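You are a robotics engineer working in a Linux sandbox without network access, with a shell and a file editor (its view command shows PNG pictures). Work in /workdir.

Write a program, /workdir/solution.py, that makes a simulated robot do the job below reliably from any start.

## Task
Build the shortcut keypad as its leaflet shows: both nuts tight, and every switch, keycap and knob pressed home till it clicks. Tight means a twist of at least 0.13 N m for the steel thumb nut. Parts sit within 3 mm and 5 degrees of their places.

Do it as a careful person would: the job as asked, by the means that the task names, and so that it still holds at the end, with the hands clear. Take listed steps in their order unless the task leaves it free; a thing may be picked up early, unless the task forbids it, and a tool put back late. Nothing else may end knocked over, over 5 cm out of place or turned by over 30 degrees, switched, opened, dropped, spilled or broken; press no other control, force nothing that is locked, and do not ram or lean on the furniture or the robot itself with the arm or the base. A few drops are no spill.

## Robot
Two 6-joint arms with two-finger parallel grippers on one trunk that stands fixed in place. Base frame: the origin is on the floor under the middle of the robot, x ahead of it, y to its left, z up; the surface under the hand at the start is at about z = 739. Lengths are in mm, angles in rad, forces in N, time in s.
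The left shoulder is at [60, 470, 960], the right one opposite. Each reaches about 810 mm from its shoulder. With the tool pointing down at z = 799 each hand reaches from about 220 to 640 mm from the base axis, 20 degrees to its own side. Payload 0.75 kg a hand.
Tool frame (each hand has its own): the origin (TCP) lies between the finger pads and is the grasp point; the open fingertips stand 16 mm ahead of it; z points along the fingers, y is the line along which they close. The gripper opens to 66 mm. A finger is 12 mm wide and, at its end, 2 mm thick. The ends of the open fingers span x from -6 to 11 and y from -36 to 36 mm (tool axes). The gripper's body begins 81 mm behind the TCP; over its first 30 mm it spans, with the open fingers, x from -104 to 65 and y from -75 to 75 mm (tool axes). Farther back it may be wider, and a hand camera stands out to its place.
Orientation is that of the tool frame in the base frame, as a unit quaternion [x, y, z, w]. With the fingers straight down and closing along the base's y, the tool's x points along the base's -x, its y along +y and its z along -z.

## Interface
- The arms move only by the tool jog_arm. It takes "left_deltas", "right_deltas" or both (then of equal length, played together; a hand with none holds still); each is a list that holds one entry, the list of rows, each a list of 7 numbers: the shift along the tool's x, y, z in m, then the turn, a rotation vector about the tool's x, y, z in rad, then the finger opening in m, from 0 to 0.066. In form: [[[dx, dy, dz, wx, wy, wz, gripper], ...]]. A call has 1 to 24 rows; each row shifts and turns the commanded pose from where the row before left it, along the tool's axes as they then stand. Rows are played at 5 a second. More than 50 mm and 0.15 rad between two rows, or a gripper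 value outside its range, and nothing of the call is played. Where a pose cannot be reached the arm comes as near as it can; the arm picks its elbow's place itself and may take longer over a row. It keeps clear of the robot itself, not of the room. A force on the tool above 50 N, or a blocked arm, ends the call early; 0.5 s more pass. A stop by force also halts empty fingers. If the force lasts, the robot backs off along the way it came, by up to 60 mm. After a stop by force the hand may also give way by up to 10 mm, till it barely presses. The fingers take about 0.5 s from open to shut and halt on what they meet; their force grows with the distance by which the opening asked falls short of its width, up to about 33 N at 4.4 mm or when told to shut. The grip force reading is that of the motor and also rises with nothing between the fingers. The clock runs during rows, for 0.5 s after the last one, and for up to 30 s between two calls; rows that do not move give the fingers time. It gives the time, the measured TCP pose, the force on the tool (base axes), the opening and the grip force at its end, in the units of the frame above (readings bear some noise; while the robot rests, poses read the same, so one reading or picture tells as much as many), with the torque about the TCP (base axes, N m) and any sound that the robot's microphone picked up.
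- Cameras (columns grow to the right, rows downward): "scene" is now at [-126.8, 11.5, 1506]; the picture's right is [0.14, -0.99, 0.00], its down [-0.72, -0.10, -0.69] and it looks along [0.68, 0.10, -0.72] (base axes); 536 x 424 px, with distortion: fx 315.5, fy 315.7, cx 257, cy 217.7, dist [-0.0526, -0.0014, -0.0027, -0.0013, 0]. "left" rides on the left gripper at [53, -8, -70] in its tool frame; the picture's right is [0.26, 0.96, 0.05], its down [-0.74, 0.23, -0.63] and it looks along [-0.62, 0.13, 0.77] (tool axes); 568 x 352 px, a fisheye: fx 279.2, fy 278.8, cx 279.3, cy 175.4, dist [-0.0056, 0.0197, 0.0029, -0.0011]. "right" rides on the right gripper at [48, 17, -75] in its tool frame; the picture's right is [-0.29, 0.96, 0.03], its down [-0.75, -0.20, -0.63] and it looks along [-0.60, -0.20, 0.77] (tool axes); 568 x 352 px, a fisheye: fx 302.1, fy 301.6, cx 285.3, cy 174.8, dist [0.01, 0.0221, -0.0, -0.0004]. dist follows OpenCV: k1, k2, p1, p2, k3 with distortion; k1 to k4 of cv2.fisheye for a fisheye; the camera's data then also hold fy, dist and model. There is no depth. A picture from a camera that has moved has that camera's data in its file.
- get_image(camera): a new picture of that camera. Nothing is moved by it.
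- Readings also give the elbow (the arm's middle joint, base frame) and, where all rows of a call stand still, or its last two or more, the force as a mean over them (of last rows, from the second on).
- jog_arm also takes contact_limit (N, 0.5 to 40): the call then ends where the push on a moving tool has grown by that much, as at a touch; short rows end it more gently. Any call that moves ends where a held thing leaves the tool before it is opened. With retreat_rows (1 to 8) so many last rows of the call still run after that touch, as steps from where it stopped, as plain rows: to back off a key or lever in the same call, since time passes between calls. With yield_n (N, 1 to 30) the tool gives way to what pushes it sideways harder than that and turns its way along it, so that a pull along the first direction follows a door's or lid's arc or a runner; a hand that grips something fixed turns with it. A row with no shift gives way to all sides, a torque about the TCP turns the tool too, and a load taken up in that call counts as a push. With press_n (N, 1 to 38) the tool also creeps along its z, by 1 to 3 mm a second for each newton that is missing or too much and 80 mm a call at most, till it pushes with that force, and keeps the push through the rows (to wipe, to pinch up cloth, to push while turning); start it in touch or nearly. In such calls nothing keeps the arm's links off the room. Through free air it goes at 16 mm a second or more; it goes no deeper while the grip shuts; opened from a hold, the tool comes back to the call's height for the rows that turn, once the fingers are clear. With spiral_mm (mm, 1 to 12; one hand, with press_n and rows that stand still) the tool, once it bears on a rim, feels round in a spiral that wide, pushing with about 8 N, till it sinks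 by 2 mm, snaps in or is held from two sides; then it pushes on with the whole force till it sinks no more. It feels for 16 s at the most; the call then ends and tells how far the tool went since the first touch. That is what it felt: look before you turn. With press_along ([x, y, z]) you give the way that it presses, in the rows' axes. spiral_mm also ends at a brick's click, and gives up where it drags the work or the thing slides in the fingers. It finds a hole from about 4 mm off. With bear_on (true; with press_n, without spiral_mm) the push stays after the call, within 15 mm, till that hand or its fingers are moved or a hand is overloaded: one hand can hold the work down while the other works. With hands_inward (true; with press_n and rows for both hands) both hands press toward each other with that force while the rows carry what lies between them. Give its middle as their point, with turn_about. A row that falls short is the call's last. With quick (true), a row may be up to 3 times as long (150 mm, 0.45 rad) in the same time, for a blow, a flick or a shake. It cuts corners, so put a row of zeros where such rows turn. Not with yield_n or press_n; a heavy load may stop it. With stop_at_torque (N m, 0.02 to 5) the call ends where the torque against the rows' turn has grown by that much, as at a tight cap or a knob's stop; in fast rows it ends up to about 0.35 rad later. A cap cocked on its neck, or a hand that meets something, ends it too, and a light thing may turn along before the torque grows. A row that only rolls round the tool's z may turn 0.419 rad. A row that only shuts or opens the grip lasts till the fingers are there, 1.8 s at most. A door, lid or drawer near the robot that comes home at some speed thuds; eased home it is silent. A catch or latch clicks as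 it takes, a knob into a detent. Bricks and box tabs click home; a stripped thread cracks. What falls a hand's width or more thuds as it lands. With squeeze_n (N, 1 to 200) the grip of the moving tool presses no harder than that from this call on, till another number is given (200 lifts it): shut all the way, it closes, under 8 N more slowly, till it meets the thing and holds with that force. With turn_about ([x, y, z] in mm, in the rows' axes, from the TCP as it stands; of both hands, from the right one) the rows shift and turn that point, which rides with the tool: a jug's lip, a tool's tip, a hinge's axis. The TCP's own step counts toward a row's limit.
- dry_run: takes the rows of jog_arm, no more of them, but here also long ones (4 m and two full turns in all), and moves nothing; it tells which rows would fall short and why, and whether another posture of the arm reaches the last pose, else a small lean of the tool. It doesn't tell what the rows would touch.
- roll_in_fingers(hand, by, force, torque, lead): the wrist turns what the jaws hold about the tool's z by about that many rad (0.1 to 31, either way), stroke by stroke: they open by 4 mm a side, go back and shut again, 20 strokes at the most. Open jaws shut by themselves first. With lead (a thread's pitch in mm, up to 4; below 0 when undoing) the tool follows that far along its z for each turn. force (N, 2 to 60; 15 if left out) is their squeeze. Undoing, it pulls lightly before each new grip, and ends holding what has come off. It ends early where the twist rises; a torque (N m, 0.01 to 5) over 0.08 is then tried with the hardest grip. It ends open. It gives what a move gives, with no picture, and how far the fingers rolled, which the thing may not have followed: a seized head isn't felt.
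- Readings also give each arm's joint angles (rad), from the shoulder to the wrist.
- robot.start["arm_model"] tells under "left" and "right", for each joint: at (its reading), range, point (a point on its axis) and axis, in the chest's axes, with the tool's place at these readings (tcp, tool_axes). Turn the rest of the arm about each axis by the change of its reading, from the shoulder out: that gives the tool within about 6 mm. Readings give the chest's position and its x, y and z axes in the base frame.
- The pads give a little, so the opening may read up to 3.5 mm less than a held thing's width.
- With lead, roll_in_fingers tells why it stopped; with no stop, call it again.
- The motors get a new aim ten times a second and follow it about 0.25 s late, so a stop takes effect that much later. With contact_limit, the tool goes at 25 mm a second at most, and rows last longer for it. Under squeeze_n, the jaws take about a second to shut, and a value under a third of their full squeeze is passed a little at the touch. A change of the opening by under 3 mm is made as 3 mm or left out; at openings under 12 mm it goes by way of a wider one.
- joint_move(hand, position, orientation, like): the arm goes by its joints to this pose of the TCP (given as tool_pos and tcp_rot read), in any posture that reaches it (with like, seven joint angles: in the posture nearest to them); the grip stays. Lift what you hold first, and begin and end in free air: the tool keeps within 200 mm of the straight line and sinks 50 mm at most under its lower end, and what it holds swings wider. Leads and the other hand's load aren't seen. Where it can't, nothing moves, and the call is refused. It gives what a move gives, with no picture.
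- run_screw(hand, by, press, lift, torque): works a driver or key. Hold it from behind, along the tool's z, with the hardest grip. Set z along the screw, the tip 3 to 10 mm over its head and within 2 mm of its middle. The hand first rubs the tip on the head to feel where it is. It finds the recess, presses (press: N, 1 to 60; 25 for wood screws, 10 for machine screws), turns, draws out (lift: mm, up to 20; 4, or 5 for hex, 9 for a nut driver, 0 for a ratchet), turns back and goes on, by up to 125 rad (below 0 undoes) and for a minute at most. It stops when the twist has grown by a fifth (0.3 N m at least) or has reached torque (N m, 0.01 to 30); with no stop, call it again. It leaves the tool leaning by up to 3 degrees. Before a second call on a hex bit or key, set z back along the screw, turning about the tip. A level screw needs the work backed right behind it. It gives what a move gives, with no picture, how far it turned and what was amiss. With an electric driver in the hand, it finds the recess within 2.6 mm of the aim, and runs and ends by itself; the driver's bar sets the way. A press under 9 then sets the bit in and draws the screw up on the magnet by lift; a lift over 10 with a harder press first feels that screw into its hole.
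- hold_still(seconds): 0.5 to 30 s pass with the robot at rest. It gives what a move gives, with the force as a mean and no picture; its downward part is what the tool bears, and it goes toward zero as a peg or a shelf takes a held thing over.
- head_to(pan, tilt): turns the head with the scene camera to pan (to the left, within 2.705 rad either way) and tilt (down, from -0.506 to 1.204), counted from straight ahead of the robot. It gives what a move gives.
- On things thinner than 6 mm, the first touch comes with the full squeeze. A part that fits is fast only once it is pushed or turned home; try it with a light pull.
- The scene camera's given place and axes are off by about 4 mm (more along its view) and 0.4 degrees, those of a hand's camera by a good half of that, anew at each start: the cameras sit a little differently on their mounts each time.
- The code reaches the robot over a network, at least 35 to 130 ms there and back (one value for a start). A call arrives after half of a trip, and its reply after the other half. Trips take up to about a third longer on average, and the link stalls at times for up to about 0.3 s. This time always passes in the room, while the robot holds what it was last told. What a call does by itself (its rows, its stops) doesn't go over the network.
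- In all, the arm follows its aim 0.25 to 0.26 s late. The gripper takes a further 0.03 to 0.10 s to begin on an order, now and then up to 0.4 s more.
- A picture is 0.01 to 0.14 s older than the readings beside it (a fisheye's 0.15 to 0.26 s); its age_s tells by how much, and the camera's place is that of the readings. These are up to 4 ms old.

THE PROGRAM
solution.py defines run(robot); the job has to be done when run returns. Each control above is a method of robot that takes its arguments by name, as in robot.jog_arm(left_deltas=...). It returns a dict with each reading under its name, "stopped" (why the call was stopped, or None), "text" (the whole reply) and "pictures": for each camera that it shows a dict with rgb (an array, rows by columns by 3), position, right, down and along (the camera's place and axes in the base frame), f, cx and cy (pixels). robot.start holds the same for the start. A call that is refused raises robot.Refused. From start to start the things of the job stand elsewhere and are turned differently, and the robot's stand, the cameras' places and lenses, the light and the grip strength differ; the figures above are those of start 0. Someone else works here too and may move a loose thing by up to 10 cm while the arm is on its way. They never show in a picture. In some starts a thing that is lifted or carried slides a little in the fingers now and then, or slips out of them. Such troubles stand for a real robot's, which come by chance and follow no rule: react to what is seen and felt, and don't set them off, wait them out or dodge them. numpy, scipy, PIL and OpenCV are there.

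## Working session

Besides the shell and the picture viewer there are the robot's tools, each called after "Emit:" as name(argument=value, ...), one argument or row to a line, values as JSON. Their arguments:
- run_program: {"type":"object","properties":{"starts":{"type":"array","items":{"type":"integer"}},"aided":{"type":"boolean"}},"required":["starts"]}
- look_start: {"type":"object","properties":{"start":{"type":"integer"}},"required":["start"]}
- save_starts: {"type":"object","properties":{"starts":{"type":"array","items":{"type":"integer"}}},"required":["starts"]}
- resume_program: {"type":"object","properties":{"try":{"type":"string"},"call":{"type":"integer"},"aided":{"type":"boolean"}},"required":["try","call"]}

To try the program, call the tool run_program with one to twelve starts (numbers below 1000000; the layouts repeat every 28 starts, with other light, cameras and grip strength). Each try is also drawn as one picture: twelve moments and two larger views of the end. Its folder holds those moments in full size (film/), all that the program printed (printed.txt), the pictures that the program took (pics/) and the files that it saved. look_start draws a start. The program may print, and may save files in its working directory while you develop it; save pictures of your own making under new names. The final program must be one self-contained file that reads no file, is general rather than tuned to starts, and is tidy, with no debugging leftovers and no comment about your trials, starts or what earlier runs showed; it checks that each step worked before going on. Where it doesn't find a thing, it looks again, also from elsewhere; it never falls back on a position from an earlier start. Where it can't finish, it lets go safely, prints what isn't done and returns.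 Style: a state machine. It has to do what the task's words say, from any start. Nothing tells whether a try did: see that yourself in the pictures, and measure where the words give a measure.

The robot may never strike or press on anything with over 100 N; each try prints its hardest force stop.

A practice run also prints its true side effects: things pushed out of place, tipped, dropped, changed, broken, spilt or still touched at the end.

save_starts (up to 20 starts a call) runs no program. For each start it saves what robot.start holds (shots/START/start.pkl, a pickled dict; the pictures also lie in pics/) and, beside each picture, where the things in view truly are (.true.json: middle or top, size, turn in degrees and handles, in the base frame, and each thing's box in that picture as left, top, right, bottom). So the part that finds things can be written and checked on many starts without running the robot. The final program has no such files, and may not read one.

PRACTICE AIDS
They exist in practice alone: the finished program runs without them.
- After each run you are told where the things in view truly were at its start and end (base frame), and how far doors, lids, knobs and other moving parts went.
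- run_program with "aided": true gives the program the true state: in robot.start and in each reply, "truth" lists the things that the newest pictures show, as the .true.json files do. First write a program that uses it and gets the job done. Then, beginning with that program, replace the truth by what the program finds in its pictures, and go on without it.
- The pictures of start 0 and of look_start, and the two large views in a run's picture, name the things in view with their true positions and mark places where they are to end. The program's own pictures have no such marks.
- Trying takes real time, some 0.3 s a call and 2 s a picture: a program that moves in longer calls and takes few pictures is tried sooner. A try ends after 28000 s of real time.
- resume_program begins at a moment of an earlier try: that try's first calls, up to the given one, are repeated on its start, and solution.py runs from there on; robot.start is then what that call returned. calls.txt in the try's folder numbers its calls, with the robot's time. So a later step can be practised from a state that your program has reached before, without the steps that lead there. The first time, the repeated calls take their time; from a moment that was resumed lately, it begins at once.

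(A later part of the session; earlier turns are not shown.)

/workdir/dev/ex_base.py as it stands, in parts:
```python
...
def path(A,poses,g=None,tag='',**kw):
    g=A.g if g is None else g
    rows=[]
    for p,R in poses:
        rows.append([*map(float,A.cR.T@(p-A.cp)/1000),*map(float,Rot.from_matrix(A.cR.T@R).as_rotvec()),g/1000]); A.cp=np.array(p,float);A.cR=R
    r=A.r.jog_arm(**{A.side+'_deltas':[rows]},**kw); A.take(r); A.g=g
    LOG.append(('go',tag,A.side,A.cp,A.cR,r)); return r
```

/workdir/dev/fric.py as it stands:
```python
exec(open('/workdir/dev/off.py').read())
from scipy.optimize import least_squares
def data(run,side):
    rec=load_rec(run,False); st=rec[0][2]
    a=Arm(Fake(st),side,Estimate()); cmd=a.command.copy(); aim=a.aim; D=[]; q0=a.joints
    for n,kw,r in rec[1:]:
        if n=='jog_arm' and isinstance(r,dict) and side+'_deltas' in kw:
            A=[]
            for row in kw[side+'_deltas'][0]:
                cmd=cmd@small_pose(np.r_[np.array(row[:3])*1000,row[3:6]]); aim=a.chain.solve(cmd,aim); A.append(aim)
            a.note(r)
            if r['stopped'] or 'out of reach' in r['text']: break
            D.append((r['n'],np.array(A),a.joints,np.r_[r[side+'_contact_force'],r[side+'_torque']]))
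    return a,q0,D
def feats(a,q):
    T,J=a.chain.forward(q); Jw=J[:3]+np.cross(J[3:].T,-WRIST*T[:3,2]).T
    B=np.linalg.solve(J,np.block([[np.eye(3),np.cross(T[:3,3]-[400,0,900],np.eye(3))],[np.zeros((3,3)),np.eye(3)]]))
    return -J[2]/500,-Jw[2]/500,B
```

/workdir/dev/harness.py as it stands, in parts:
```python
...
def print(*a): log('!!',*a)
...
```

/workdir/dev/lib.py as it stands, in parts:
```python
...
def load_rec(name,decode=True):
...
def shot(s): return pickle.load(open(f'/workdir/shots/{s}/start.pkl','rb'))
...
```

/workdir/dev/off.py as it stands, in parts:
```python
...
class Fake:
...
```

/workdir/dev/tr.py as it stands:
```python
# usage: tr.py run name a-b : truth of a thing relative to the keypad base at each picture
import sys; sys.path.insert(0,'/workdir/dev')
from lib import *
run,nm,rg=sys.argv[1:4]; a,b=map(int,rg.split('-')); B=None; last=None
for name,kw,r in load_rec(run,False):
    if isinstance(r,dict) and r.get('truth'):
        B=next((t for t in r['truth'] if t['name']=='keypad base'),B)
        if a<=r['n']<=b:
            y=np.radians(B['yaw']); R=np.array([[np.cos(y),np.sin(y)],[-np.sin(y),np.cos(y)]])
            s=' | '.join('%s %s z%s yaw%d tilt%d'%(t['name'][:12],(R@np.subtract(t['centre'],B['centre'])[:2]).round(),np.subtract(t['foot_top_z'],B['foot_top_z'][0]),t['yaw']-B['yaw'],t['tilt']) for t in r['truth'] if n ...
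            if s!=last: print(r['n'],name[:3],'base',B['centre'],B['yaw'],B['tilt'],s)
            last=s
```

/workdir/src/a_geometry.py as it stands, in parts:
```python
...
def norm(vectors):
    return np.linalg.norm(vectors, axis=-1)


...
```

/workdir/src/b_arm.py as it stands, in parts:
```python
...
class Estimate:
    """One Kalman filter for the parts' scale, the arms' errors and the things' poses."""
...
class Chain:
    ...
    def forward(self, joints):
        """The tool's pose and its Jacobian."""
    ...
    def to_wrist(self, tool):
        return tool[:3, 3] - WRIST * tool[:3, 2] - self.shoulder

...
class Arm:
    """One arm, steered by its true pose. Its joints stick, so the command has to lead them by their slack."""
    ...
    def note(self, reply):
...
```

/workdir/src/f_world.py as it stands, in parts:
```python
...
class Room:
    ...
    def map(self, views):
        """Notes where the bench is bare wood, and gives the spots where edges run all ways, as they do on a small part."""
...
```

```bash
cd /workdir && python3 dev/tr.py 041_start32 nut 334-356 | cut -c1-100; cat > dev/lag.py <<'E'
exec(open('/workdir/dev/fric.py').read())
run,side,rg=sys.argv[1:4]; lo,upto=map(int,rg.split('-'))
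a,q0,D=data(run,side)
for d0,d in zip(D,D[1:]):
    if lo<=d[0]<=upto:
        T,J=a.chain.forward(d[2]); e=d[2]-d[1][-1]; C=a.chain.forward(d[1][-1])[0]
        print(d[0],len(d[1]),'cmd',(C[:3,3]-a.chain.forward(d0[1][-1])[0][:3,3]).round(1),'moved',((d[2]-d0[2])*1e3).round().astype(int),'lag',(e*1e3).round().astype(int),T[:3,3].round(1),'len %.0f %.0f'%(norm(a.chain.to_wrist(T)),norm(a.chain.to_wrist(C))),d[3][:3])
E
python3 dev/lag.py 041_start37 right 230-260
```

```text
334 jog base [454.0, -25.0, 752.0] -92.0 0 steel thumb  [-98.  11.] z[25. 35.] yaw191 tilt0 | steel 
335 jog base [454.0, -25.0, 752.0] -92.0 0 steel thumb  [-98.  11.] z[25. 35.] yaw0 tilt0 | steel th
336 jog base [454.0, -25.0, 752.0] -92.0 0 steel thumb  [-98.  11.] z[25. 35.] yaw1 tilt0 | steel th
337 jog base [454.0, -25.0, 752.0] -92.0 0 steel thumb  [-97.  12.] z[25. 35.] yaw1 tilt0 | steel th
338 jog base [454.0, -25.0, 752.0] -92.0 0 steel thumb  [-97.  12.] z[25. 35.] yaw-1 tilt0 | steel t
339 jog base [454.0, -25.0, 752.0] -92.0 0 steel thumb  [-97.  12.] z[25. 35.] yaw-8 tilt0 | steel t
340 jog base [454.0, -25.0, 752.0] -92.0 0 steel thumb  [-97.  12.] z[25. 35.] yaw-14 tilt0 | steel 
341 jog base [454.0, -25.0, 752.0] -92.0 0 steel thumb  [-97.  12.] z[25. 35.] yaw-20 tilt0 | steel 
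342 jog base [454.0, -25.0, 752.0] -92.0 0 steel thumb  [-97.  12.] z[25. 35.] yaw-26 tilt0 | steel 
343 jog base [454.0, -25.0, 752.0] -92.0 0 steel thumb  [-97.  12.] z[25. 35.] yaw-32 tilt0 | steel 
344 jog base [454.0, -25.0, 752.0] -92.0 0 steel thumb  [-97.  12.] z[25. 35.] yaw-34 tilt0 | steel 
345 jog base [454.0, -25.0, 752.0] -92.0 0 steel thumb  [-97.  12.] z[25. 35.] yaw-35 tilt0 | steel 
353 jog base [454.0, -25.0, 752.0] -92.0 0 steel thumb  [-97.  12.] z[25. 35.] yaw-42 tilt0 | steel 
231 9 cmd [ -5.2  -2.8 -18.1] moved [ 0 19  4  6 -9 -2] lag [ 0 10 -8  1  7 -1] [458.5 -41.6 782.1] len 590 589 [-10.7 -10.9   5.4]
232 21 cmd [0.8 0.8 3. ] moved [-2  2 -3  6  1 -3] lag [-2 14 -6  6  4 -4] [458.8 -41.6 781.9] len 590 589 [-4.9 -5.1  7.3]
234 12 cmd [ 0. -0. -0.] moved [   0    0    2   -7   -3 4875] lag [-2 15 -4 -2  2 -3] [459.9 -42.8 781. ] len 590 589 [-1.1 -2.7  2.1]
235 1 cmd [0. 0. 0.] moved [ 2  3 -5  0  4  2] lag [-1 17 -9 -2  6 -1] [459.2 -42.2 780.9] len 590 589 [-5.3 -6.2  1. ]
242 16 cmd [-0.  0.  0.] moved [   -7     4    -2    -6    -2 -4984] lag [ -8  21 -11  -7   4  14] [463.  -45.5 779. ] len 590 589 [-4.7 -6.8  3. ]
243 2 cmd [ 5.   5.6 30.5] moved [  2  -8   3  24  12 -10] lag [ 2 58  3 -7  2  0] [457.7 -42.4 783.4] len 590 590 [-2.6 -2.8 -6. ]
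244 2 cmd [ -1.4  -1.4 -14.5] moved [ 0 -2 -4  1 -5  8] lag [ 0 33 -4  0  8 -2] [459.3 -40.5 786. ] len 590 590 [-2.7 -3.5  0. ]
245 2 cmd [ -3.   -3.3 -13.2] moved [  0   5 -13   0   8   0] lag [  0  14 -13   1   9   1] [459.9 -39.9 786.9] len 591 590 [1.3 0.9 3. ]
246 2 cmd [0.2 0.1 0.3] moved [0 0 0 0 0 0] lag [ 0  7  0  1 -2  1] [459.9 -39.9 786.9] len 591 591 [0.2 1.  2.8]
247 1 cmd [0. 0. 0.] moved [-1  0  2 -3 -2 -1] lag [-1  7  3 -2 -3  0] [460.7 -40.8 786.4] len 591 591 [6.1 5.6 6.8]
248 13 cmd [0. 0. 0.] moved [  -1    2   -1    1    0 4972] lag [ -2   9   1  -1  -4 -12] [460.8 -41.  785.4] len 591 591 [10.6 11.3  7.5]
249 16 cmd [0. 0. 0.] moved [    0    17   -22     2    19 -4964] lag [ -2  27 -21   2  16  12] [459.4 -41.5 781.8] len 593 591 [3.5 3.8 2.9]
250 2 cmd [ 4.5  5.2 26.5] moved [  0   0 -25   0  19   3] lag [  0  62 -26  -5  18   5] [461.  -39.7 789. ] len 594 592 [-5.2 -4.6 -2.6]
251 2 cmd [ -4.2  -4.1 -27. ] moved [ 0 15 -9  2  6 -1] lag [ 0 17 -7 -3  7  5] [459.7 -40.5 782.9] len 595 594 [-15.1 -14.5   0.6]
252 1 cmd [0. 0. 0.] moved [ -2   5 -11   4   7  -4] lag [ -2  22 -18   1  15   1] [460.2 -40.6 783.1] len 595 594 [-16.4 -15.5   1.5]
253 13 cmd [0. 0. 0.] moved [   0   -8   18   -1  -15 4964] lag [ -2  15   0  -1   0 -13] [460.5 -41.  782.3] len 594 594 [1.3 1.1 5.3]
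254 16 cmd [0. 0. 0.] moved [    2     8   -14    -1    10 -4960] lag [  0  22 -14  -1  11  13] [459.6 -40.2 781.9] len 595 594 [-15.1 -15.5   0. ]
255 2 cmd [ 5.7  5.  28.4] moved [  0  -1 -19   0  12  -1] lag [  0  63 -21   1  14  -1] [461.2 -38.3 788.3] len 596 595 [-4.8 -4.3 -4. ]
256 2 cmd [ -4.4  -4.8 -27.6] moved [  0  43 -61  -2  31   6] lag [  0  47 -59   1  30   3] [462.  -37.9 781.1] len 599 596 [-13.7 -14.4   2.1]
257 2 cmd [ 6.6  7.1 34.1] moved [  1   4 -74   0  38   1] lag [  1  84 -84   0  36   8] [467.3 -31.3 800.8] len 602 599 [ 0.   0.4 -1.8]
258 2 cmd [ -3.5  -3.9 -26.4] moved [  1  40 -37  -2  31   1] lag [  1  37 -35   4  13   3] [463.9 -34.8 788. ] len 603 602 [5.8 5.7 1.5]
259 1 cmd [0. 0. 0.] moved [ -1  -2   5 -10  -2  -1] lag [  0  35 -30  -6  11   2] [465.5 -36.8 787.6] len 603 602 [-1.  -2.7  0.7]
```

```bash
cd /workdir && cat > dev/tw.py <<'E'
exec(open('/workdir/dev/off.py').read())
run,side,rg=sys.argv[1:4]; lo,hi=map(int,rg.split('-'))
rec=load_rec(run,False); a=Arm(Fake(shot(int(run.split('start')[1])%28)),side,Estimate()); q=None; lag=0; B=None
for n,kw,r in rec:
    if isinstance(r,dict) and 'left_tool_pos' in r:
        a.note(r); B=next((t for t in r.get('truth') or [] if t['name']=='keypad base'),B)
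        if lo<=r['n']<=hi and q is not None and (side+'_deltas' in kw or n!='jog_arm'):
            c=sum(row[5] for row in kw.get(side+'_deltas',[[]])[0]); d=-(a.joints[5]-q)*a.chain.sign; lag=lag+c-d if a.gap<16 and not r['stopped'] else 0
            t=min((t for t in r.get('truth') or [] if 'nut' in t['name']),key=lambda t:norm(t['centre']-a.read_pose[:3,3]),default=None)
            print(r['n'],n[:4],{k:v for k,v in kw.items() if 'deltas' not in k},'cmd %.2f lag %.0f twist %.2f gap %.1f grip %.0f'%(c,lag*1e3,a.twist,a.gap,r[side+'_gripper_force']),r[side+'_torque'],t and (t['yaw']-B['yaw'])%360,B['yaw'],(r['stopped'] or '')[:40])
        q=a.joints[5]
E
python3 dev/tw.py 041_start32 left 334-375; for r in 027 028 029; do echo $r; python3 dev/tw.py ${r}_start23 left 0-100 | tail -16; done
```

```text
334 jog_ {} cmd 0.00 lag 8 twist -0.03 gap 13.9 grip 33 [-0.16, -0.19, -0.02] 191.0 -92.0 
335 jog_ {'stop_at_torque': 0.1} cmd 4.97 lag 0 twist -0.16 gap 13.9 grip 34 [-0.14, -0.12, -0.15] 0.0 -92.0 stopped in row 10 (left hand): the torqu
336 jog_ {} cmd -1.27 lag 0 twist 0.01 gap 25.2 grip 0 [0.04, 0.08, 0.01] 1.0 -92.0 
337 jog_ {} cmd 0.00 lag 2 twist -0.03 gap 13.9 grip 32 [0.13, 0.12, -0.04] 1.0 -92.0 
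338 jog_ {} cmd 0.12 lag 21 twist 0.17 gap 13.9 grip 33 [0.05, -0.03, 0.17] 359.0 -92.0 
339 jog_ {} cmd 0.12 lag 23 twist 0.18 gap 13.9 grip 33 [-0.16, -0.12, 0.19] 352.0 -92.0 
340 jog_ {} cmd 0.12 lag 21 twist 0.19 gap 13.9 grip 33 [-0.08, -0.13, 0.2] 346.0 -92.0 
341 jog_ {} cmd 0.12 lag 22 twist 0.18 gap 13.9 grip 33 [-0.02, 0.04, 0.18] 340.0 -92.0 
342 jog_ {} cmd 0.12 lag 21 twist 0.18 gap 13.9 grip 33 [0.17, 0.2, 0.17] 334.0 -92.0 
343 jog_ {} cmd 0.12 lag 24 twist 0.18 gap 13.9 grip 33 [0.12, 0.18, 0.17] 328.0 -92.0 
344 jog_ {} cmd 0.12 lag 21 twist 0.18 gap 14.3 grip 33 [0.09, 0.11, 0.17] 326.0 -92.0 
345 jog_ {} cmd 0.12 lag 17 twist 0.13 gap 14.6 grip 33 [0.03, 0.06, 0.13] 325.0 -92.0 
346 jog_ {} cmd 0.12 lag 15 twist 0.08 gap 14.3 grip 33 [0.15, 0.27, 0.07] 325.0 -92.0 
347 jog_ {} cmd 0.12 lag 13 twist 0.07 gap 13.9 grip 33 [-0.12, -0.02, 0.07] 325.0 -92.0 
348 jog_ {} cmd 0.12 lag 20 twist 0.16 gap 13.9 grip 33 [0.13, 0.21, 0.15] 325.0 -92.0 
349 jog_ {} cmd -3.29 lag 0 twist -0.00 gap 25.2 grip 0 [-0.13, -0.21, 0.01] 325.0 -92.0 
350 jog_ {} cmd -0.01 lag 0 twist -0.03 gap 25.2 grip 0 [-0.02, -0.12, -0.03] 325.0 -92.0 
351 jog_ {} cmd 0.01 lag 0 twist 0.05 gap 25.2 grip 0 [0.14, 0.21, 0.04] 325.0 -92.0 
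352 jog_ {} cmd 0.00 lag -3 twist 0.02 gap 13.9 grip 33 [-0.15, 0.05, 0.02] 325.0 -92.0 
353 jog_ {'stop_at_torque': 0.1} cmd 4.98 lag 0 twist -0.16 gap 14.3 grip 32 [0.08, 0.15, -0.17] 318.0 -92.0 stopped in row 3 (left hand): the torque
354 jog_ {} cmd 1.80 lag 0 twist 0.04 gap 25.2 grip 0 [-0.18, -0.16, 0.05] 318.0 -92.0 
355 jog_ {} cmd -0.06 lag 0 twist -0.01 gap 25.2 grip 0 [0.19, 0.18, -0.02] 318.0 -92.0 
356 jog_ {} cmd 0.01 lag 0 twist -0.04 gap 25.2 grip 0 [-0.06, -0.09, -0.04] 318.0 -92.0 
357 jog_ {} cmd 0.00 lag -3 twist 0.01 gap 14.3 grip 33 [-0.29, -0.15, 0.02] 318.0 -92.0 
358 jog_ {} cmd 0.12 lag 4 twist 0.04 gap 13.9 grip 33 [-0.08, 0.16, 0.04] 318.0 -92.0 
359 jog_ {} cmd 0.12 lag 4 twist 0.13 gap 13.9 grip 34 [-0.16, -0.13, 0.14] 318.0 -92.0 
360 jog_ {} cmd 0.12 lag 11 twist 0.21 gap 13.9 grip 33 [-0.24, -0.04, 0.22] 317.0 -92.0 
361 jog_ {} cmd 0.12 lag 9 twist 0.12 gap 14.3 grip 34 [0.17, 0.22, 0.11] 316.0 -92.0 
362 jog_ {} cmd 0.12 lag 1 twist -0.01 gap 13.9 grip 32 [-0.27, -0.13, 0.0] 316.0 -92.0 
363 jog_ {} cmd 0.12 lag 3 twist 0.08 gap 13.6 grip 32 [-0.05, -0.01, 0.08] 316.0 -93.0 
364 jog_ {} cmd 0.12 lag 6 twist 0.12 gap 13.6 grip 33 [0.03, 0.14, 0.11] 316.0 -93.0 
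365 jog_ {} cmd 0.12 lag -1 twist 0.03 gap 13.3 grip 33 [-0.07, 0.03, 0.03] 316.0 -93.0 
366 jog_ {} cmd 0.12 lag -2 twist 0.05 gap 11.6 grip 33 [-0.19, -0.02, 0.05] 316.0 -93.0 
367 jog_ {} cmd 0.12 lag 1 twist 0.07 gap 10.9 grip 33 [-0.05, -0.16, 0.08] 315.0 -93.0 
368 jog_ {} cmd 0.12 lag 0 twist -0.02 gap 0.0 grip 24 [-0.17, -0.19, -0.01] 317.0 -93.0 stopped in row 3 (left hand): the held t
369 jog_ {} cmd -3.23 lag 0 twist -0.02 gap 24.8 grip 0 [0.0, -0.01, -0.02] 317.0 -99.0 
370 jog_ {} cmd 0.01 lag 0 twist -0.01 gap 24.8 grip 0 [0.22, 0.19, -0.02] 317.0 -99.0 
371 jog_ {} cmd 0.00 lag 0 twist 0.02 gap 25.2 grip 0 [-0.17, -0.24, 0.03] 317.0 -99.0 
372 jog_ {} cmd 0.00 lag 0 twist 0.04 gap 25.2 grip 0 [0.06, 0.06, 0.04] 317.0 -99.0 
373 jog_ {} cmd -0.00 lag 0 twist 0.03 gap 25.2 grip 0 [0.0, 0.11, 0.03] 317.0 -99.0 
374 jog_ {} cmd 0.00 lag -1 twist -0.02 gap 0.0 grip 26 [-0.18, -0.19, -0.01] 317.0 -99.0 
375 jog_ {} cmd 0.00 lag -1 twist 0.04 gap 6.1 grip 0 [0.2, 0.16, 0.03] 317.0 -99.0 
027
028
029
```

```bash
cd /workdir && for r in 026 027 028 029; do echo $r; python3 dev/tw.py ${r}_start23 right 0-100 | grep -v "gap 2[0-9]" | sed 's/\[.*\]//' | tail -22; done; grep -l roll_in dev/*.py; grep -h "roll_in\|rolled" -r runs/02*/printed.txt runs/02*/calls.txt | cut -c1-300 | head
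```

```text
026
027
028
029
121 225.9 s roll_in_fingers
123 291.2 s roll_in_fingers
```

```bash
cd /workdir && sed -i "s/if lo<=r\['n'\]<=hi/if lo<=r['n']<=hi/" dev/tw.py; for r in 026 027 028 029; do echo $r; for s in left right; do python3 dev/tw.py ${r}_start23 $s 0-1000 | grep "gap 1[0-9]\|roll" | sed 's/\[.*\]//' | tail -20; done; done; python3 - <<'E'
import sys; sys.path.insert(0,'/workdir/dev')
from lib import *
for n,kw,r in load_rec('026_start23',False):
    if n=='roll_in_fingers': print(kw,[l for l in r['text'].split('\n') if not l.startswith(('left','right','chest','head'))])
E
```

```text
026
155 jog_ {} cmd 0.00 lag 4 twist 0.06 gap 13.9 grip 33  94.0 -96.0 
156 jog_ {'stop_at_torque': 0.12} cmd 2.51 lag 11 twist 0.04 gap 13.9 grip 33  311.0 -97.0 
157 jog_ {'stop_at_torque': 0.12} cmd 0.00 lag 11 twist 0.08 gap 13.9 grip 33  311.0 -97.0 
159 jog_ {'stop_at_torque': 0.12} cmd 2.50 lag 17 twist 0.03 gap 13.9 grip 33  167.0 -97.0 
160 jog_ {'stop_at_torque': 0.12} cmd 0.00 lag 12 twist -0.01 gap 13.9 grip 33  167.0 -97.0 
169 jog_ {} cmd 0.00 lag -3 twist 0.03 gap 13.9 grip 33  166.0 -97.0 
170 jog_ {'stop_at_torque': 0.12} cmd 2.50 lag -6 twist 0.00 gap 13.9 grip 33  23.0 -97.0 
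171 jog_ {'stop_at_torque': 0.12} cmd 0.00 lag -6 twist 0.00 gap 13.9 grip 33  23.0 -97.0 
173 jog_ {'stop_at_torque': 0.12} cmd 2.50 lag 4 twist 0.05 gap 13.9 grip 33  239.0 -96.0 
174 jog_ {'stop_at_torque': 0.12} cmd 0.00 lag 3 twist 0.02 gap 13.9 grip 33  239.0 -96.0 
183 jog_ {} cmd 0.00 lag -0 twist -0.01 gap 13.9 grip 33  238.0 -96.0 
184 jog_ {'stop_at_torque': 0.12} cmd 2.51 lag 15 twist 0.06 gap 13.9 grip 33  96.0 -97.0 
185 jog_ {'stop_at_torque': 0.12} cmd 0.00 lag 15 twist -0.02 gap 13.9 grip 33  96.0 -97.0 
187 jog_ {'stop_at_torque': 0.12} cmd 2.50 lag 13 twist 0.02 gap 13.9 grip 33  312.0 -97.0 
188 jog_ {'stop_at_torque': 0.12} cmd 0.00 lag 13 twist 0.00 gap 13.9 grip 33  312.0 -97.0 
195 jog_ {} cmd 0.00 lag 3 twist -0.01 gap 13.9 grip 32  311.0 -96.0 
196 jog_ {'stop_at_torque': 0.12} cmd 2.51 lag 18 twist 0.05 gap 13.9 grip 33  168.0 -97.0 
197 jog_ {'stop_at_torque': 0.12} cmd 0.00 lag 10 twist 0.01 gap 13.9 grip 32  168.0 -97.0 
199 jog_ {'stop_at_torque': 0.12} cmd 2.50 lag 13 twist 0.06 gap 13.9 grip 34  24.0 -96.0 
200 jog_ {'stop_at_torque': 0.12} cmd 0.00 lag 13 twist -0.00 gap 13.9 grip 33  24.0 -96.0 
027
196 jog_ {} cmd 5.00 lag 7 twist 0.08 gap 13.9 grip 32  24.0 -96.0 
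198 jog_ {} cmd -5.00 lag -7 twist -0.01 gap 13.7 grip 33  24.0 -96.0 
200 jog_ {} cmd 0.30 lag -9 twist 0.01 gap 13.7 grip 33  6.0 -96.0 
202 jog_ {} cmd 0.30 lag -3 twist 0.07 gap 13.7 grip 33  349.0 -96.0 
204 jog_ {} cmd 0.30 lag -8 twist 0.05 gap 13.7 grip 33  332.0 -96.0 
206 jog_ {} cmd 0.30 lag -10 twist -0.01 gap 13.7 grip 33  316.0 -97.0 
208 jog_ {} cmd 0.30 lag -3 twist 0.01 gap 13.7 grip 33  299.0 -97.0 
210 jog_ {} cmd 0.30 lag -9 twist 0.00 gap 13.7 grip 33  281.0 -97.0 
212 jog_ {} cmd 0.30 lag -10 twist 0.02 gap 13.7 grip 33  264.0 -97.0 
214 jog_ {} cmd 0.30 lag -4 twist 0.03 gap 13.7 grip 33  247.0 -97.0 
216 jog_ {} cmd 0.30 lag -2 twist 0.07 gap 13.7 grip 33  230.0 -97.0 
218 jog_ {} cmd 0.30 lag -4 twist 0.08 gap 13.7 grip 33  212.0 -97.0 
220 jog_ {} cmd 0.30 lag 2 twist 0.06 gap 13.7 grip 33  195.0 -97.0 
222 jog_ {} cmd 0.30 lag -5 twist 0.04 gap 13.7 grip 33  178.0 -97.0 
224 jog_ {} cmd 0.30 lag -3 twist 0.00 gap 13.7 grip 33  159.0 -96.0 
226 jog_ {} cmd 0.30 lag 1 twist 0.07 gap 13.7 grip 32  142.0 -96.0 
228 jog_ {} cmd 0.30 lag -1 twist 0.09 gap 13.7 grip 33  125.0 -96.0 
230 jog_ {} cmd 0.30 lag -8 twist -0.01 gap 13.7 grip 33  107.0 -96.0 
028
200 jog_ {} cmd 5.00 lag 13 twist -0.00 gap 13.7 grip 32  97.0 -96.0 
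202 jog_ {} cmd -5.00 lag 0 twist 0.00 gap 13.7 grip 33  96.0 -96.0 
204 jog_ {} cmd 0.50 lag 3 twist 0.04 gap 13.7 grip 33  68.0 -97.0 
206 jog_ {} cmd 0.50 lag 11 twist 0.12 gap 13.7 grip 33  40.0 -97.0 
208 jog_ {} cmd 0.50 lag 9 twist 0.13 gap 13.7 grip 33  27.0 -113.0 
029
210 jog_ {} cmd 0.60 lag 10 twist 0.01 gap 13.7 grip 33  61.0 -96.0 
212 jog_ {} cmd 0.15 lag 5 twist 0.08 gap 13.7 grip 33  52.0 -96.0 
214 jog_ {} cmd 0.15 lag -0 twist 0.11 gap 13.7 grip 33  44.0 -96.0 
216 jog_ {} cmd 0.15 lag 12 twist 0.25 gap 13.7 grip 33  36.0 -96.0 
218 jog_ {} cmd 0.15 lag 13 twist 0.21 gap 13.7 grip 33  28.0 -97.0 
220 jog_ {} cmd 0.15 lag 14 twist 0.36 gap 13.7 grip 33  20.0 -97.0 
222 jog_ {} cmd 0.15 lag 18 twist 0.29 gap 13.7 grip 34  12.0 -97.0 
224 jog_ {} cmd 0.15 lag 30 twist 0.42 gap 13.7 grip 34  4.0 -97.0 
226 jog_ {} cmd 0.15 lag 25 twist 0.36 gap 13.9 grip 33  0.0 -97.0 
228 jog_ {} cmd 0.15 lag 10 twist 0.17 gap 13.9 grip 33  359.0 -97.0 
230 jog_ {} cmd 0.15 lag 12 twist 0.26 gap 13.3 grip 32  0.0 -98.0 
232 jog_ {} cmd 0.15 lag 13 twist 0.27 gap 13.3 grip 34  359.0 -98.0 
234 jog_ {} cmd 0.15 lag 2 twist 0.16 gap 12.2 grip 33  359.0 -98.0 
236 jog_ {} cmd 0.15 lag 4 twist 0.14 gap 11.5 grip 34  0.0 -99.0 
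238 jog_ {} cmd 0.15 lag 1 twist 0.03 gap 10.3 grip 32  359.0 -99.0 
```

```bash
cd /workdir && wc -l src/*.py dev/* && cat src/a_geometry.py src/b_arm.py
```

```text
   133 src/a_geometry.py
   326 src/b_arm.py
    94 src/c_shapes.py
   126 src/d_parts.py
   156 src/e_vision.py
    41 src/e_vision2.py
   103 src/f_things.py
   159 src/f_world.py
   214 src/g_cell.py
   468 src/h_job.py
    38 dev/an_true.py
    30 dev/biasfit.py
    35 dev/cal13.py
    11 dev/ed.py
    20 dev/ex1.py
    13 dev/ex10.py
    32 dev/ex11.py
    15 dev/ex12.py
    14 dev/ex2.py
    31 dev/ex3.py
    31 dev/ex4.py
    16 dev/ex5.py
    38 dev/ex6.py
    24 dev/ex7.py
    15 dev/ex8.py
    16 dev/ex9.py
    44 dev/ex_base.py
    80 dev/exlib.py
    39 dev/fitdims.py
    18 dev/fric.py
     2 dev/full.py
    43 dev/geo.py
    96 dev/harness.py
    25 dev/kin.py
     7 dev/lag.py
    32 dev/lib.py
     2 dev/mk.sh
    13 dev/mont.py
     3 dev/o.sh
    31 dev/off.py
    22 dev/plot.py
    25 dev/rec.py
    31 dev/shapes0.py
    19 dev/show.py
    15 dev/sv.py
    15 dev/t_head.py
    12 dev/tr.py
    11 dev/tw.py
    26 dev/util.py
    72 dev/vis0.py
  2882 total
"""Builds the shortcut keypad from its leaflet with two soft arms and their cameras.

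Lengths are in mm, angles in rad, poses are 4 x 4 matrices in the base frame.
"""
import enum
import itertools

import cv2
import numpy as np
from scipy.linalg import block_diag
from scipy.optimize import linear_sum_assignment
from scipy.spatial.transform import Rotation

# ---------------------------------------------------------------- geometry

UP = np.array([0.0, 0.0, 1.0])
TOOL_DOWN = np.diag([-1.0, 1.0, -1.0])


def rot(vector):
    return cv2.Rodrigues(np.asarray(vector, float))[0]


def rot_z(angle):
    return rot([0.0, 0.0, angle])


def rotvec(matrix):
    axis = 0.5 * np.array([matrix[2, 1] - matrix[1, 2], matrix[0, 2] - matrix[2, 0], matrix[1, 0] - matrix[0, 1]])
    sine, cosine = norm(axis), 0.5 * (np.trace(matrix[:3, :3]) - 1)
    if cosine < -0.99:
        return Rotation.from_matrix(matrix[:3, :3]).as_rotvec()
    return axis * (np.arctan2(sine, cosine) / sine if sine > 1e-12 else 1.0)


def pose(rotation=None, position=(0, 0, 0)):
    result = np.eye(4)
    if rotation is not None:
        result[:3, :3] = rotation
    result[:3, 3] = position
    return result


def small_pose(six):
    return pose(rot(six[3:]), six[:3])


def pose_vector(frame):
    return np.r_[frame[:3, 3], rotvec(frame)]


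def inverse(frame):
    return pose(frame[:3, :3].T, -frame[:3, :3].T @ frame[:3, 3])


def apply(frame, points):
    return np.asarray(points, float) @ frame[:3, :3].T + frame[:3, 3]


def shifted(frame, shift):
    return pose(frame[:3, :3], frame[:3, 3] + shift)


def raised(frame, height):
    return shifted(frame, UP * height)


def resized(frame, factor):
    return pose(frame[:3, :3], frame[:3, 3] * factor)


def turned(frame, count):
    """The pose and its equals after each of so many parts of a full turn about its z."""
    return [frame @ pose(rot_z(2 * np.pi * i / count)) for i in range(count)]


def norm(vectors):
    return np.linalg.norm(vectors, axis=-1)


def unit(vectors):
    return vectors / np.maximum(norm(vectors), 1e-12)[..., None]


def wrap(angle, period=2 * np.pi):
    return (angle + period / 2) % period - period / 2


def heading(vector):
    return np.arctan2(vector[1], vector[0])


def yaw_of(frame):
    return heading(frame[:3, 0])


def tilt_of(frame):
    return np.arccos(np.clip(frame[2, 2], -1, 1))


def level(position, yaw):
    return pose(rot_z(yaw), position)


def hand(yaw, lean=0.0):
    """The tool's rotation when its camera faces along yaw and its fingers lean that way from straight down."""
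    return rot_z(yaw) @ rot([0.0, -lean, 0.0]) @ TOOL_DOWN


def placed(rotation, own_point, point):
    """The pose with this rotation that puts a point of its own on the given one."""
    return pose(rotation, point - rotation @ np.asarray(own_point, float))


def swing_between(first, second):
    return unit(np.cross(first, second)) * np.arccos(np.clip(first @ second, -1, 1))


def spaced(limit, step):
    return np.arange(-round(limit / step), round(limit / step) + 1) * step


def cheapest(options):
    """The option whose first entry, its cost, is least."""
    return min(options, key=lambda option: option[0])


def derivative(function, steps):
    """The value of a function of a change, at no change, and its Jacobian there."""
    value = function(np.zeros(len(steps)))
    return value, np.stack([(function(step) - value) / step.sum() for step in np.diag(steps)], -1)


# ---------------------------------------------------------------- estimation

class Estimate:
    """One Kalman filter for the parts' scale, the arms' errors and the things' poses."""

    def __init__(self):
        self.covariance = np.zeros((0, 0))
        self.owners = []
        self.scale = 0.97
        self.block = self.add(self, [0.04])

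    def add(self, owner, sigmas):
        self.covariance = block_diag(self.covariance, np.diag(np.square(sigmas)))
        self.owners.append(owner)
        return np.arange(len(self.covariance) - len(sigmas), len(self.covariance))

    def correct(self, change):
        self.scale *= 1 + change[0]

    def loosen(self, block, sigmas, kept=1.0):
        """Keeps only a share of what ties these values to the rest, and adds doubt to them."""
        self.covariance[block] *= kept
        self.covariance[:, block] *= kept
        self.covariance[block, block] += np.square(sigmas)

    def spread(self, jacobian):
        return jacobian @ self.covariance @ jacobian.T

    def update(self, jacobian, missing, before, after):
        """Brings a function of the state to a measured value, as its covariance shrinks from before to after."""
        gain = np.linalg.solve(before, jacobian @ self.covariance).T
        self.covariance -= gain @ (before - after) @ gain.T
        self.covariance = (self.covariance + self.covariance.T) / 2
        for _ in range(2):
            change = gain @ missing()
            for owner in self.owners:
                owner.correct(change[owner.block])


# ---------------------------------------------------------------- arms

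JOINTS = [0, 1, 3, 4, 5, 6]
UPPER_ARM, FOREARM = 305.9, 300.0
WRIST = 200.0          # from the wrist's centre to the TCP
REACH = 594.0          # from the shoulder to the wrist's centre, with the elbow still bent
WIDE = 66.0
PINCH = np.array([3.8, 0.0, 15.7])     # midway between the fingertips, in the tool's frame


class Trouble(Exception):
    """A step did not work out; the state machine decides how to go on."""


class Chain:
    """The kinematics of one arm."""

    def __init__(self, model, chest):
        self.zero = np.array(model["at"])[JOINTS]
        self.limits = np.array(model["range"])[JOINTS]
        self.points = np.array(model["point"])[JOINTS] + chest
        self.axes = unit(np.array(model["axis"])[JOINTS])
        self.tool = pose(Rotation.from_matrix(np.array(model["tool_axes"]).T).as_matrix(), model["tcp"] + chest)
        self.shoulder = self.points[1]
        self.sign = np.sign(self.shoulder[1])
        self.reach = REACH

    def forward(self, joints):
        """The tool's pose and its Jacobian."""
        turn, shift = np.eye(3), np.zeros(3)
        axes, points = np.empty((6, 3)), np.empty((6, 3))
        for i in range(6):
            axes[i], points[i] = turn @ self.axes[i], turn @ self.points[i] + shift
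            turn = turn @ rot(self.axes[i] * (joints[i] - self.zero[i]))
            shift = points[i] - turn @ self.points[i]
        tool = pose(turn, shift) @ self.tool
        return tool, np.vstack([np.cross(axes, tool[:3, 3] - points).T, axes.T])

    def solve(self, target, joints):
        """The joint angles for a pose, starting from the given ones."""
        weights = np.array([1, 1, 1, WRIST, WRIST, WRIST])
        for _ in range(40):
            tool, jacobian = self.forward(joints)
            error = weights * np.r_[target[:3, 3] - tool[:3, 3], rotvec(target[:3, :3] @ tool[:3, :3].T)]
            if np.abs(error).max() < 0.01:
                break
            jacobian = jacobian * weights[:, None]
            step = np.linalg.solve(jacobian.T @ jacobian + 4 * np.eye(6), jacobian.T @ error)
            joints = joints + step * min(1.0, 0.4 / np.abs(step).max())
        return joints

    def to_wrist(self, tool):
        return tool[:3, 3] - WRIST * tool[:3, 2] - self.shoulder

    def unfold(self, tool):
        """A pose's swing from straight down, the bearing of its wrist, and its yaw counted from that bearing."""
        swing, bearing = swing_between(-UP, tool[:3, 2]), heading(self.to_wrist(tool))
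        return swing, bearing, wrap(heading(-rot(-swing) @ tool[:3, 0]) - bearing)

    def between(self, start, end, step, ease=False):
        """Poses along the straight line, turning the way round that the wrist allows."""
        ends = []
        for tool in (start, end):
            swing, bearing, roll = self.unfold(tool)
            ends.append(np.r_[tool[:3, 3], swing, bearing + roll])
        change = ends[1] - ends[0]
        length, left, stride = max(norm(change[:3]), 250 * norm(change[3:]), 1e-6), [0.0], 1.5 if ease else step
        while left[-1] + 1.2 * min(stride, step) < length:
            left.append(left[-1] + min(stride, step))
            stride *= 2.4
        return [pose(rot(at[3:6]) @ hand(at[6]), at[:3]) for at in ends[1] - np.outer(left[::-1], change / length)]

    def pulled_in(self, tool):
        """The pose, shifted level toward the shoulder if it is too far out."""
        wrist = self.to_wrist(tool)
        excess = norm(wrist[:2]) - np.sqrt((self.reach + 3) ** 2 - wrist[2] ** 2)
        return shifted(tool, -unit(wrist * [1, 1, 0]) * max(excess, 0))

    def strain(self, tool):
        """How awkward a pose is for the arm: 0 at ease, infinite out of reach."""
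        wrist = self.to_wrist(tool)
        length, bearing = norm(wrist), heading(wrist)
        if length > self.reach or norm(wrist[:2]) < 150 or abs(bearing) > 1.7:
            return np.inf
        dip = np.arccos((FOREARM ** 2 + length ** 2 - UPPER_ARM ** 2) / (2 * FOREARM * length)) - np.arcsin(wrist[2] / length)
        on_forearm = (rot_z(bearing) @ rot([0, dip, 0])).T @ tool[:3, :3]
        twist, roll = heading(-on_forearm[:0:-1, 2]), heading(-on_forearm[0])
        if not 0.35 < np.arccos(on_forearm[0, 2]) < 2.05 or abs(twist) > 1.4 or abs(roll) > 2.8:
            return np.inf
        return max(0.0, length + 35 - self.reach) / 140 + 0.02 * abs(roll)


class Arm:
    """One arm, steered by its true pose. Its joints stick, so the command has to lead them by their slack."""

    SLACK = np.array([2.6, 5.1, 4.2, 1.3, 3.1, 2.4]) * 1e-3
    DROOP = np.array([0.0, 27.6, 9.7, 75.0, 41.0, 0.0]) * 1e-3
    STIFFNESS = np.array([43, 265, 227, 78, 37, 10.4]) * 1e3       # N mm a radian
    TRIMMING = [1, 3, 4, 5]        # the joints that make small corrections
    OFFSET, SAG, DRIFT, MOUNT = np.arange(24).reshape(4, 6)
    DOUBT = np.r_[np.array([20, 20, 20, 50, 35, 45, 0, 10, 6, 45, 22, 0, 0.6, 0.6, 0.8, 1.5, 1.2, 1.2]) * 1e-3,
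                  2.0, 2.0, 3.0, 0.004, 0.004, 0.004]

    def __init__(self, robot, side, estimate):
        self.robot, self.side, self.estimate = robot, side, estimate
        self.chain = Chain(robot.start["arm_model"][side], np.round(robot.start["chest position"]))
        self.errors = np.zeros(24)
        self.block = estimate.add(self, self.DOUBT)
        self.clicks = 0
        self.note(robot.start)
        self.bracket = inverse(self.read_pose) @ camera_pose(robot.start["pictures"][side])
        self.believe(self.joints - 0.75 * self.droop(self.joints))
        self.last_seen_from = self.joints
        self.opening = WIDE

    def correct(self, change):
        self.errors = self.errors + change
        self.chain.reach = REACH - 60 * self.errors[2]

    def note(self, reply):
        side = self.side
        self.reply = reply
        self.read_pose = pose(Rotation.from_quat(reply[side + "_tcp_rot"]).as_matrix(), reply[side + "_tool_pos"])
        self.joints = self.chain.solve(self.read_pose, np.array(reply[side + "_joint angles"])[JOINTS])
        self.gap = reply[side + "_finger_gap"]
        self.twist = -self.read_pose[:3, 2] @ reply[side + "_torque"]
        self.clicks += any(sound in str(reply.get("heard")) for sound in ("snap", "click"))

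    def note_picture(self, picture):
        """The small errors that depend on the posture fade as the arm moves on."""
        self.joints = self.chain.solve(camera_pose(picture) @ inverse(self.bracket), self.joints)
        kept = np.exp(-0.005 - norm(self.joints - self.last_seen_from) / 0.8)
        self.errors[self.DRIFT] *= kept
        self.estimate.loosen(self.block[self.DRIFT], self.DOUBT[self.DRIFT] * np.sqrt(1 - kept ** 2), kept)
        self.last_seen_from = self.joints

    def levers(self, joints):
        """How much the hand's weight bears on each joint."""
        tool, motion = self.chain.forward(joints)
        return -(motion[2] - 0.74 * WRIST * np.cross(motion[3:].T, tool[:3, 2])[:, 2]) / 500

    def joint_error(self, joints):
        return self.errors[self.OFFSET] + self.errors[self.DRIFT] + self.errors[self.SAG] * self.levers(joints)

    def true_forward(self, joints):
        return self.chain.forward(joints + self.joint_error(joints))

    @property
    def tool(self):
        return self.true_forward(self.joints)[0]

    @property
    def mount(self):
        return self.bracket @ small_pose(self.errors[self.MOUNT])

    def droop(self, joints):
        return self.DROOP * self.levers(joints)

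    def aim_for(self, joints, lead):
        """The aim that draws the joints to these angles; lead is 1 or -1 for a joint that has to move that way."""
        droop = self.droop(joints)
        return joints - droop + np.clip(lead, -1, 1) * (self.SLACK + 0.56 * np.abs(droop))

    def believe(self, aim, learning=0.2):
        """The robot doesn't tell its commanded pose; this sets where it is taken to be."""
        self.aim, self.command, self.learning = aim, self.chain.forward(aim)[0], learning

    def rows_to(self, aim, opening):
        """The rows that bring the command to these joint angles."""
        step = pose_vector(inverse(self.command) @ self.chain.forward(aim)[0]) * (aim is not self.aim)
        if norm(step[:3]) > 48 or norm(step[3:]) > 0.145:
            return self.rows_to((self.aim + aim) / 2, opening) + self.rows_to(aim, opening)
        step = np.r_[step[:3].round(1), step[3:].round(4)]
        self.command, self.aim, self.opening = self.command @ small_pose(step), aim, float(np.clip(opening, 0, WIDE))
        return [[*(step[:3] / 1000).tolist(), *step[3:].tolist(), self.opening / 1000]]

    def take_reply(self, reply):
        """After a stop, or where a row fell short, the robot has set its command anew."""
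        self.note(reply)
        if reply["stopped"] or "out of reach" in reply["text"]:
            self.believe(self.joints - 0.5 * self.droop(self.joints), 1.0)
        return reply["stopped"]

    def jog(self, rows, **options):
        return self.take_reply(self.robot.jog_arm(**{self.side + "_deltas": [rows]}, **options))

    def play(self, aims, opening=None):
        opening, aims = self.opening if opening is None else opening, list(aims)
        while aims:
            rows = []
            while aims and len(rows) <= 20:
                rows += self.rows_to(aims.pop(0), opening)
            if self.jog(rows):
                raise Trouble(f"the {self.side} arm was stopped: {self.reply['stopped']}")

    def roll_rows(self, angle, opening, step=0.41):
        """The rows that roll the tool about its z, which the last joint does alone."""
        count = max(1, int(np.ceil(abs(angle) / step)))
        turn, self.opening = round(angle / count, 4), opening
        self.believe(self.chain.solve(self.command @ pose(rot_z(count * turn)),
                                      self.aim - np.eye(6)[5] * self.chain.sign * count * turn), self.learning)
        return [[0, 0, 0, 0, 0, turn, opening / 1000]] * count

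    def aims_along(self, tools):
        """The aims that lead the tool through these poses, and the joint angles that it should end at."""
        joints, aims, lead = self.joints, [], np.zeros(6)
        for tool in tools:
            true = self.chain.solve(self.chain.pulled_in(tool), joints + self.joint_error(joints))
            last, joints = joints, true - self.joint_error(true)
            lead = np.clip(lead + (joints - last) / 0.002, -1, 1)
            aims.append(self.aim_for(joints, lead))
        return aims + aims[-1:], joints

    def move(self, *targets, step=30.0, opening=None, free=True):
        """Goes through the poses on straight lines. In free air, what the joints end up short by is learnt."""
        aims, joints = self.aims_along(tool for start, end in zip((self.tool, *targets), targets)
                                       for tool in self.chain.between(start, end, step, end is targets[-1]))
        self.play(aims, opening)
        if free:
            self.believe(self.aim + self.learning * np.clip(self.joints - joints, -0.03, 0.03))

    def miss(self, target, point):
        """How far a point of the tool is from where the target pose has it, and the turn about z that is missing."""
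        tool = self.tool
        return np.r_[apply(target, point) - apply(tool, point), rotvec(target[:3, :3] @ tool[:3, :3].T)[2]]

    def motion(self, point):
        """The Jacobian of a point of the tool."""
        tool, motion = self.true_forward(self.joints)
        motion[:3] += np.cross(motion[3:].T, tool[:3, :3] @ point).T
        return motion

    def trim(self, point):
        """The joint steps that make up for each part of a miss."""
        steps = np.zeros((6, 4))
        steps[self.TRIMMING] = np.linalg.inv(self.motion(point)[[0, 1, 2, 5]][:, self.TRIMMING])
        return steps

    def settle(self, target, point=PINCH, aside=0.7, height=1.0, tries=6):
        """Trims the pose with as few joints as will do."""
        for _ in range(tries):
            miss = self.miss(target, point)
            if norm(miss[:2]) < aside and abs(miss[2]) < height:
                return True
            miss[2] *= abs(miss[2]) > 0.7 * height
            step = self.trim(point) @ miss
            step[1] *= miss[2] != 0
            wanted = self.joints + step
            self.play([self.aim_for(wanted, step / [1, 5e-4, 1, 2e-3, 2e-3, 2e-3])] * 2)
            self.believe(self.aim + 0.3 * (self.joints - wanted) * (np.abs(step) > 5e-4))
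        return False

    def bearing_down(self, target, point, force):
        """The aim with which a point of the tool, at its place in the target pose, pushes straight down."""
        joints = self.joints + self.trim(point) @ self.miss(target, point)
        torques = -self.motion(point)[2] * force
        return self.aim_for(joints, torques / 200) + torques / self.STIFFNESS

    def press(self, point, *forces):
        self.play([self.bearing_down(self.tool, point, force) for force in (*forces, forces[-1])])

    def peck(self, target, point, lift):
        """Lifts a point of the tool over its place in the target pose and lets it sink through there, barely pushing."""
        joints = self.joints + self.trim(point) @ self.miss(raised(target, lift), point)
        above = self.aim_for(joints, (joints - self.joints) / 0.002)
        heights = [*np.arange(lift - 1, -3, -1.0), -3, -3]
        self.play([above, above] + [self.bearing_down(raised(target, z), point, 0.5 + 0.5 * (z < -1.5)) for z in heights])

    def feel_about(self, target, point, depth, zigzag, sweep, roll=0.0):
        """Bears lightly on a rim and moves the wrist to and fro, so that a point of the tool finds its hole."""
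        trim = self.trim(point)
        joints = self.joints + trim @ self.miss(target, point)
        middle = self.aim_for(joints, np.eye(6)[1]) + [0, -trim[1, 2] * depth, 0.001 * depth, 0, 0, 0]
        strokes = [middle + [0, 0, 0, sweep * along, zigzag * (-1) ** i, roll * along]
                   for i, along in enumerate(np.linspace(-1, 1, 9))]
        self.play([*np.repeat([middle, *strokes], 2, 0), middle])

    def grip(self, opening):
        self.play([self.aim], opening)
        return self.gap


def camera_pose(picture):
    axes = np.stack([picture["right"], picture["down"], picture["along"]], 1)
    return pose(Rotation.from_matrix(axes).as_matrix(), picture["position"])
```

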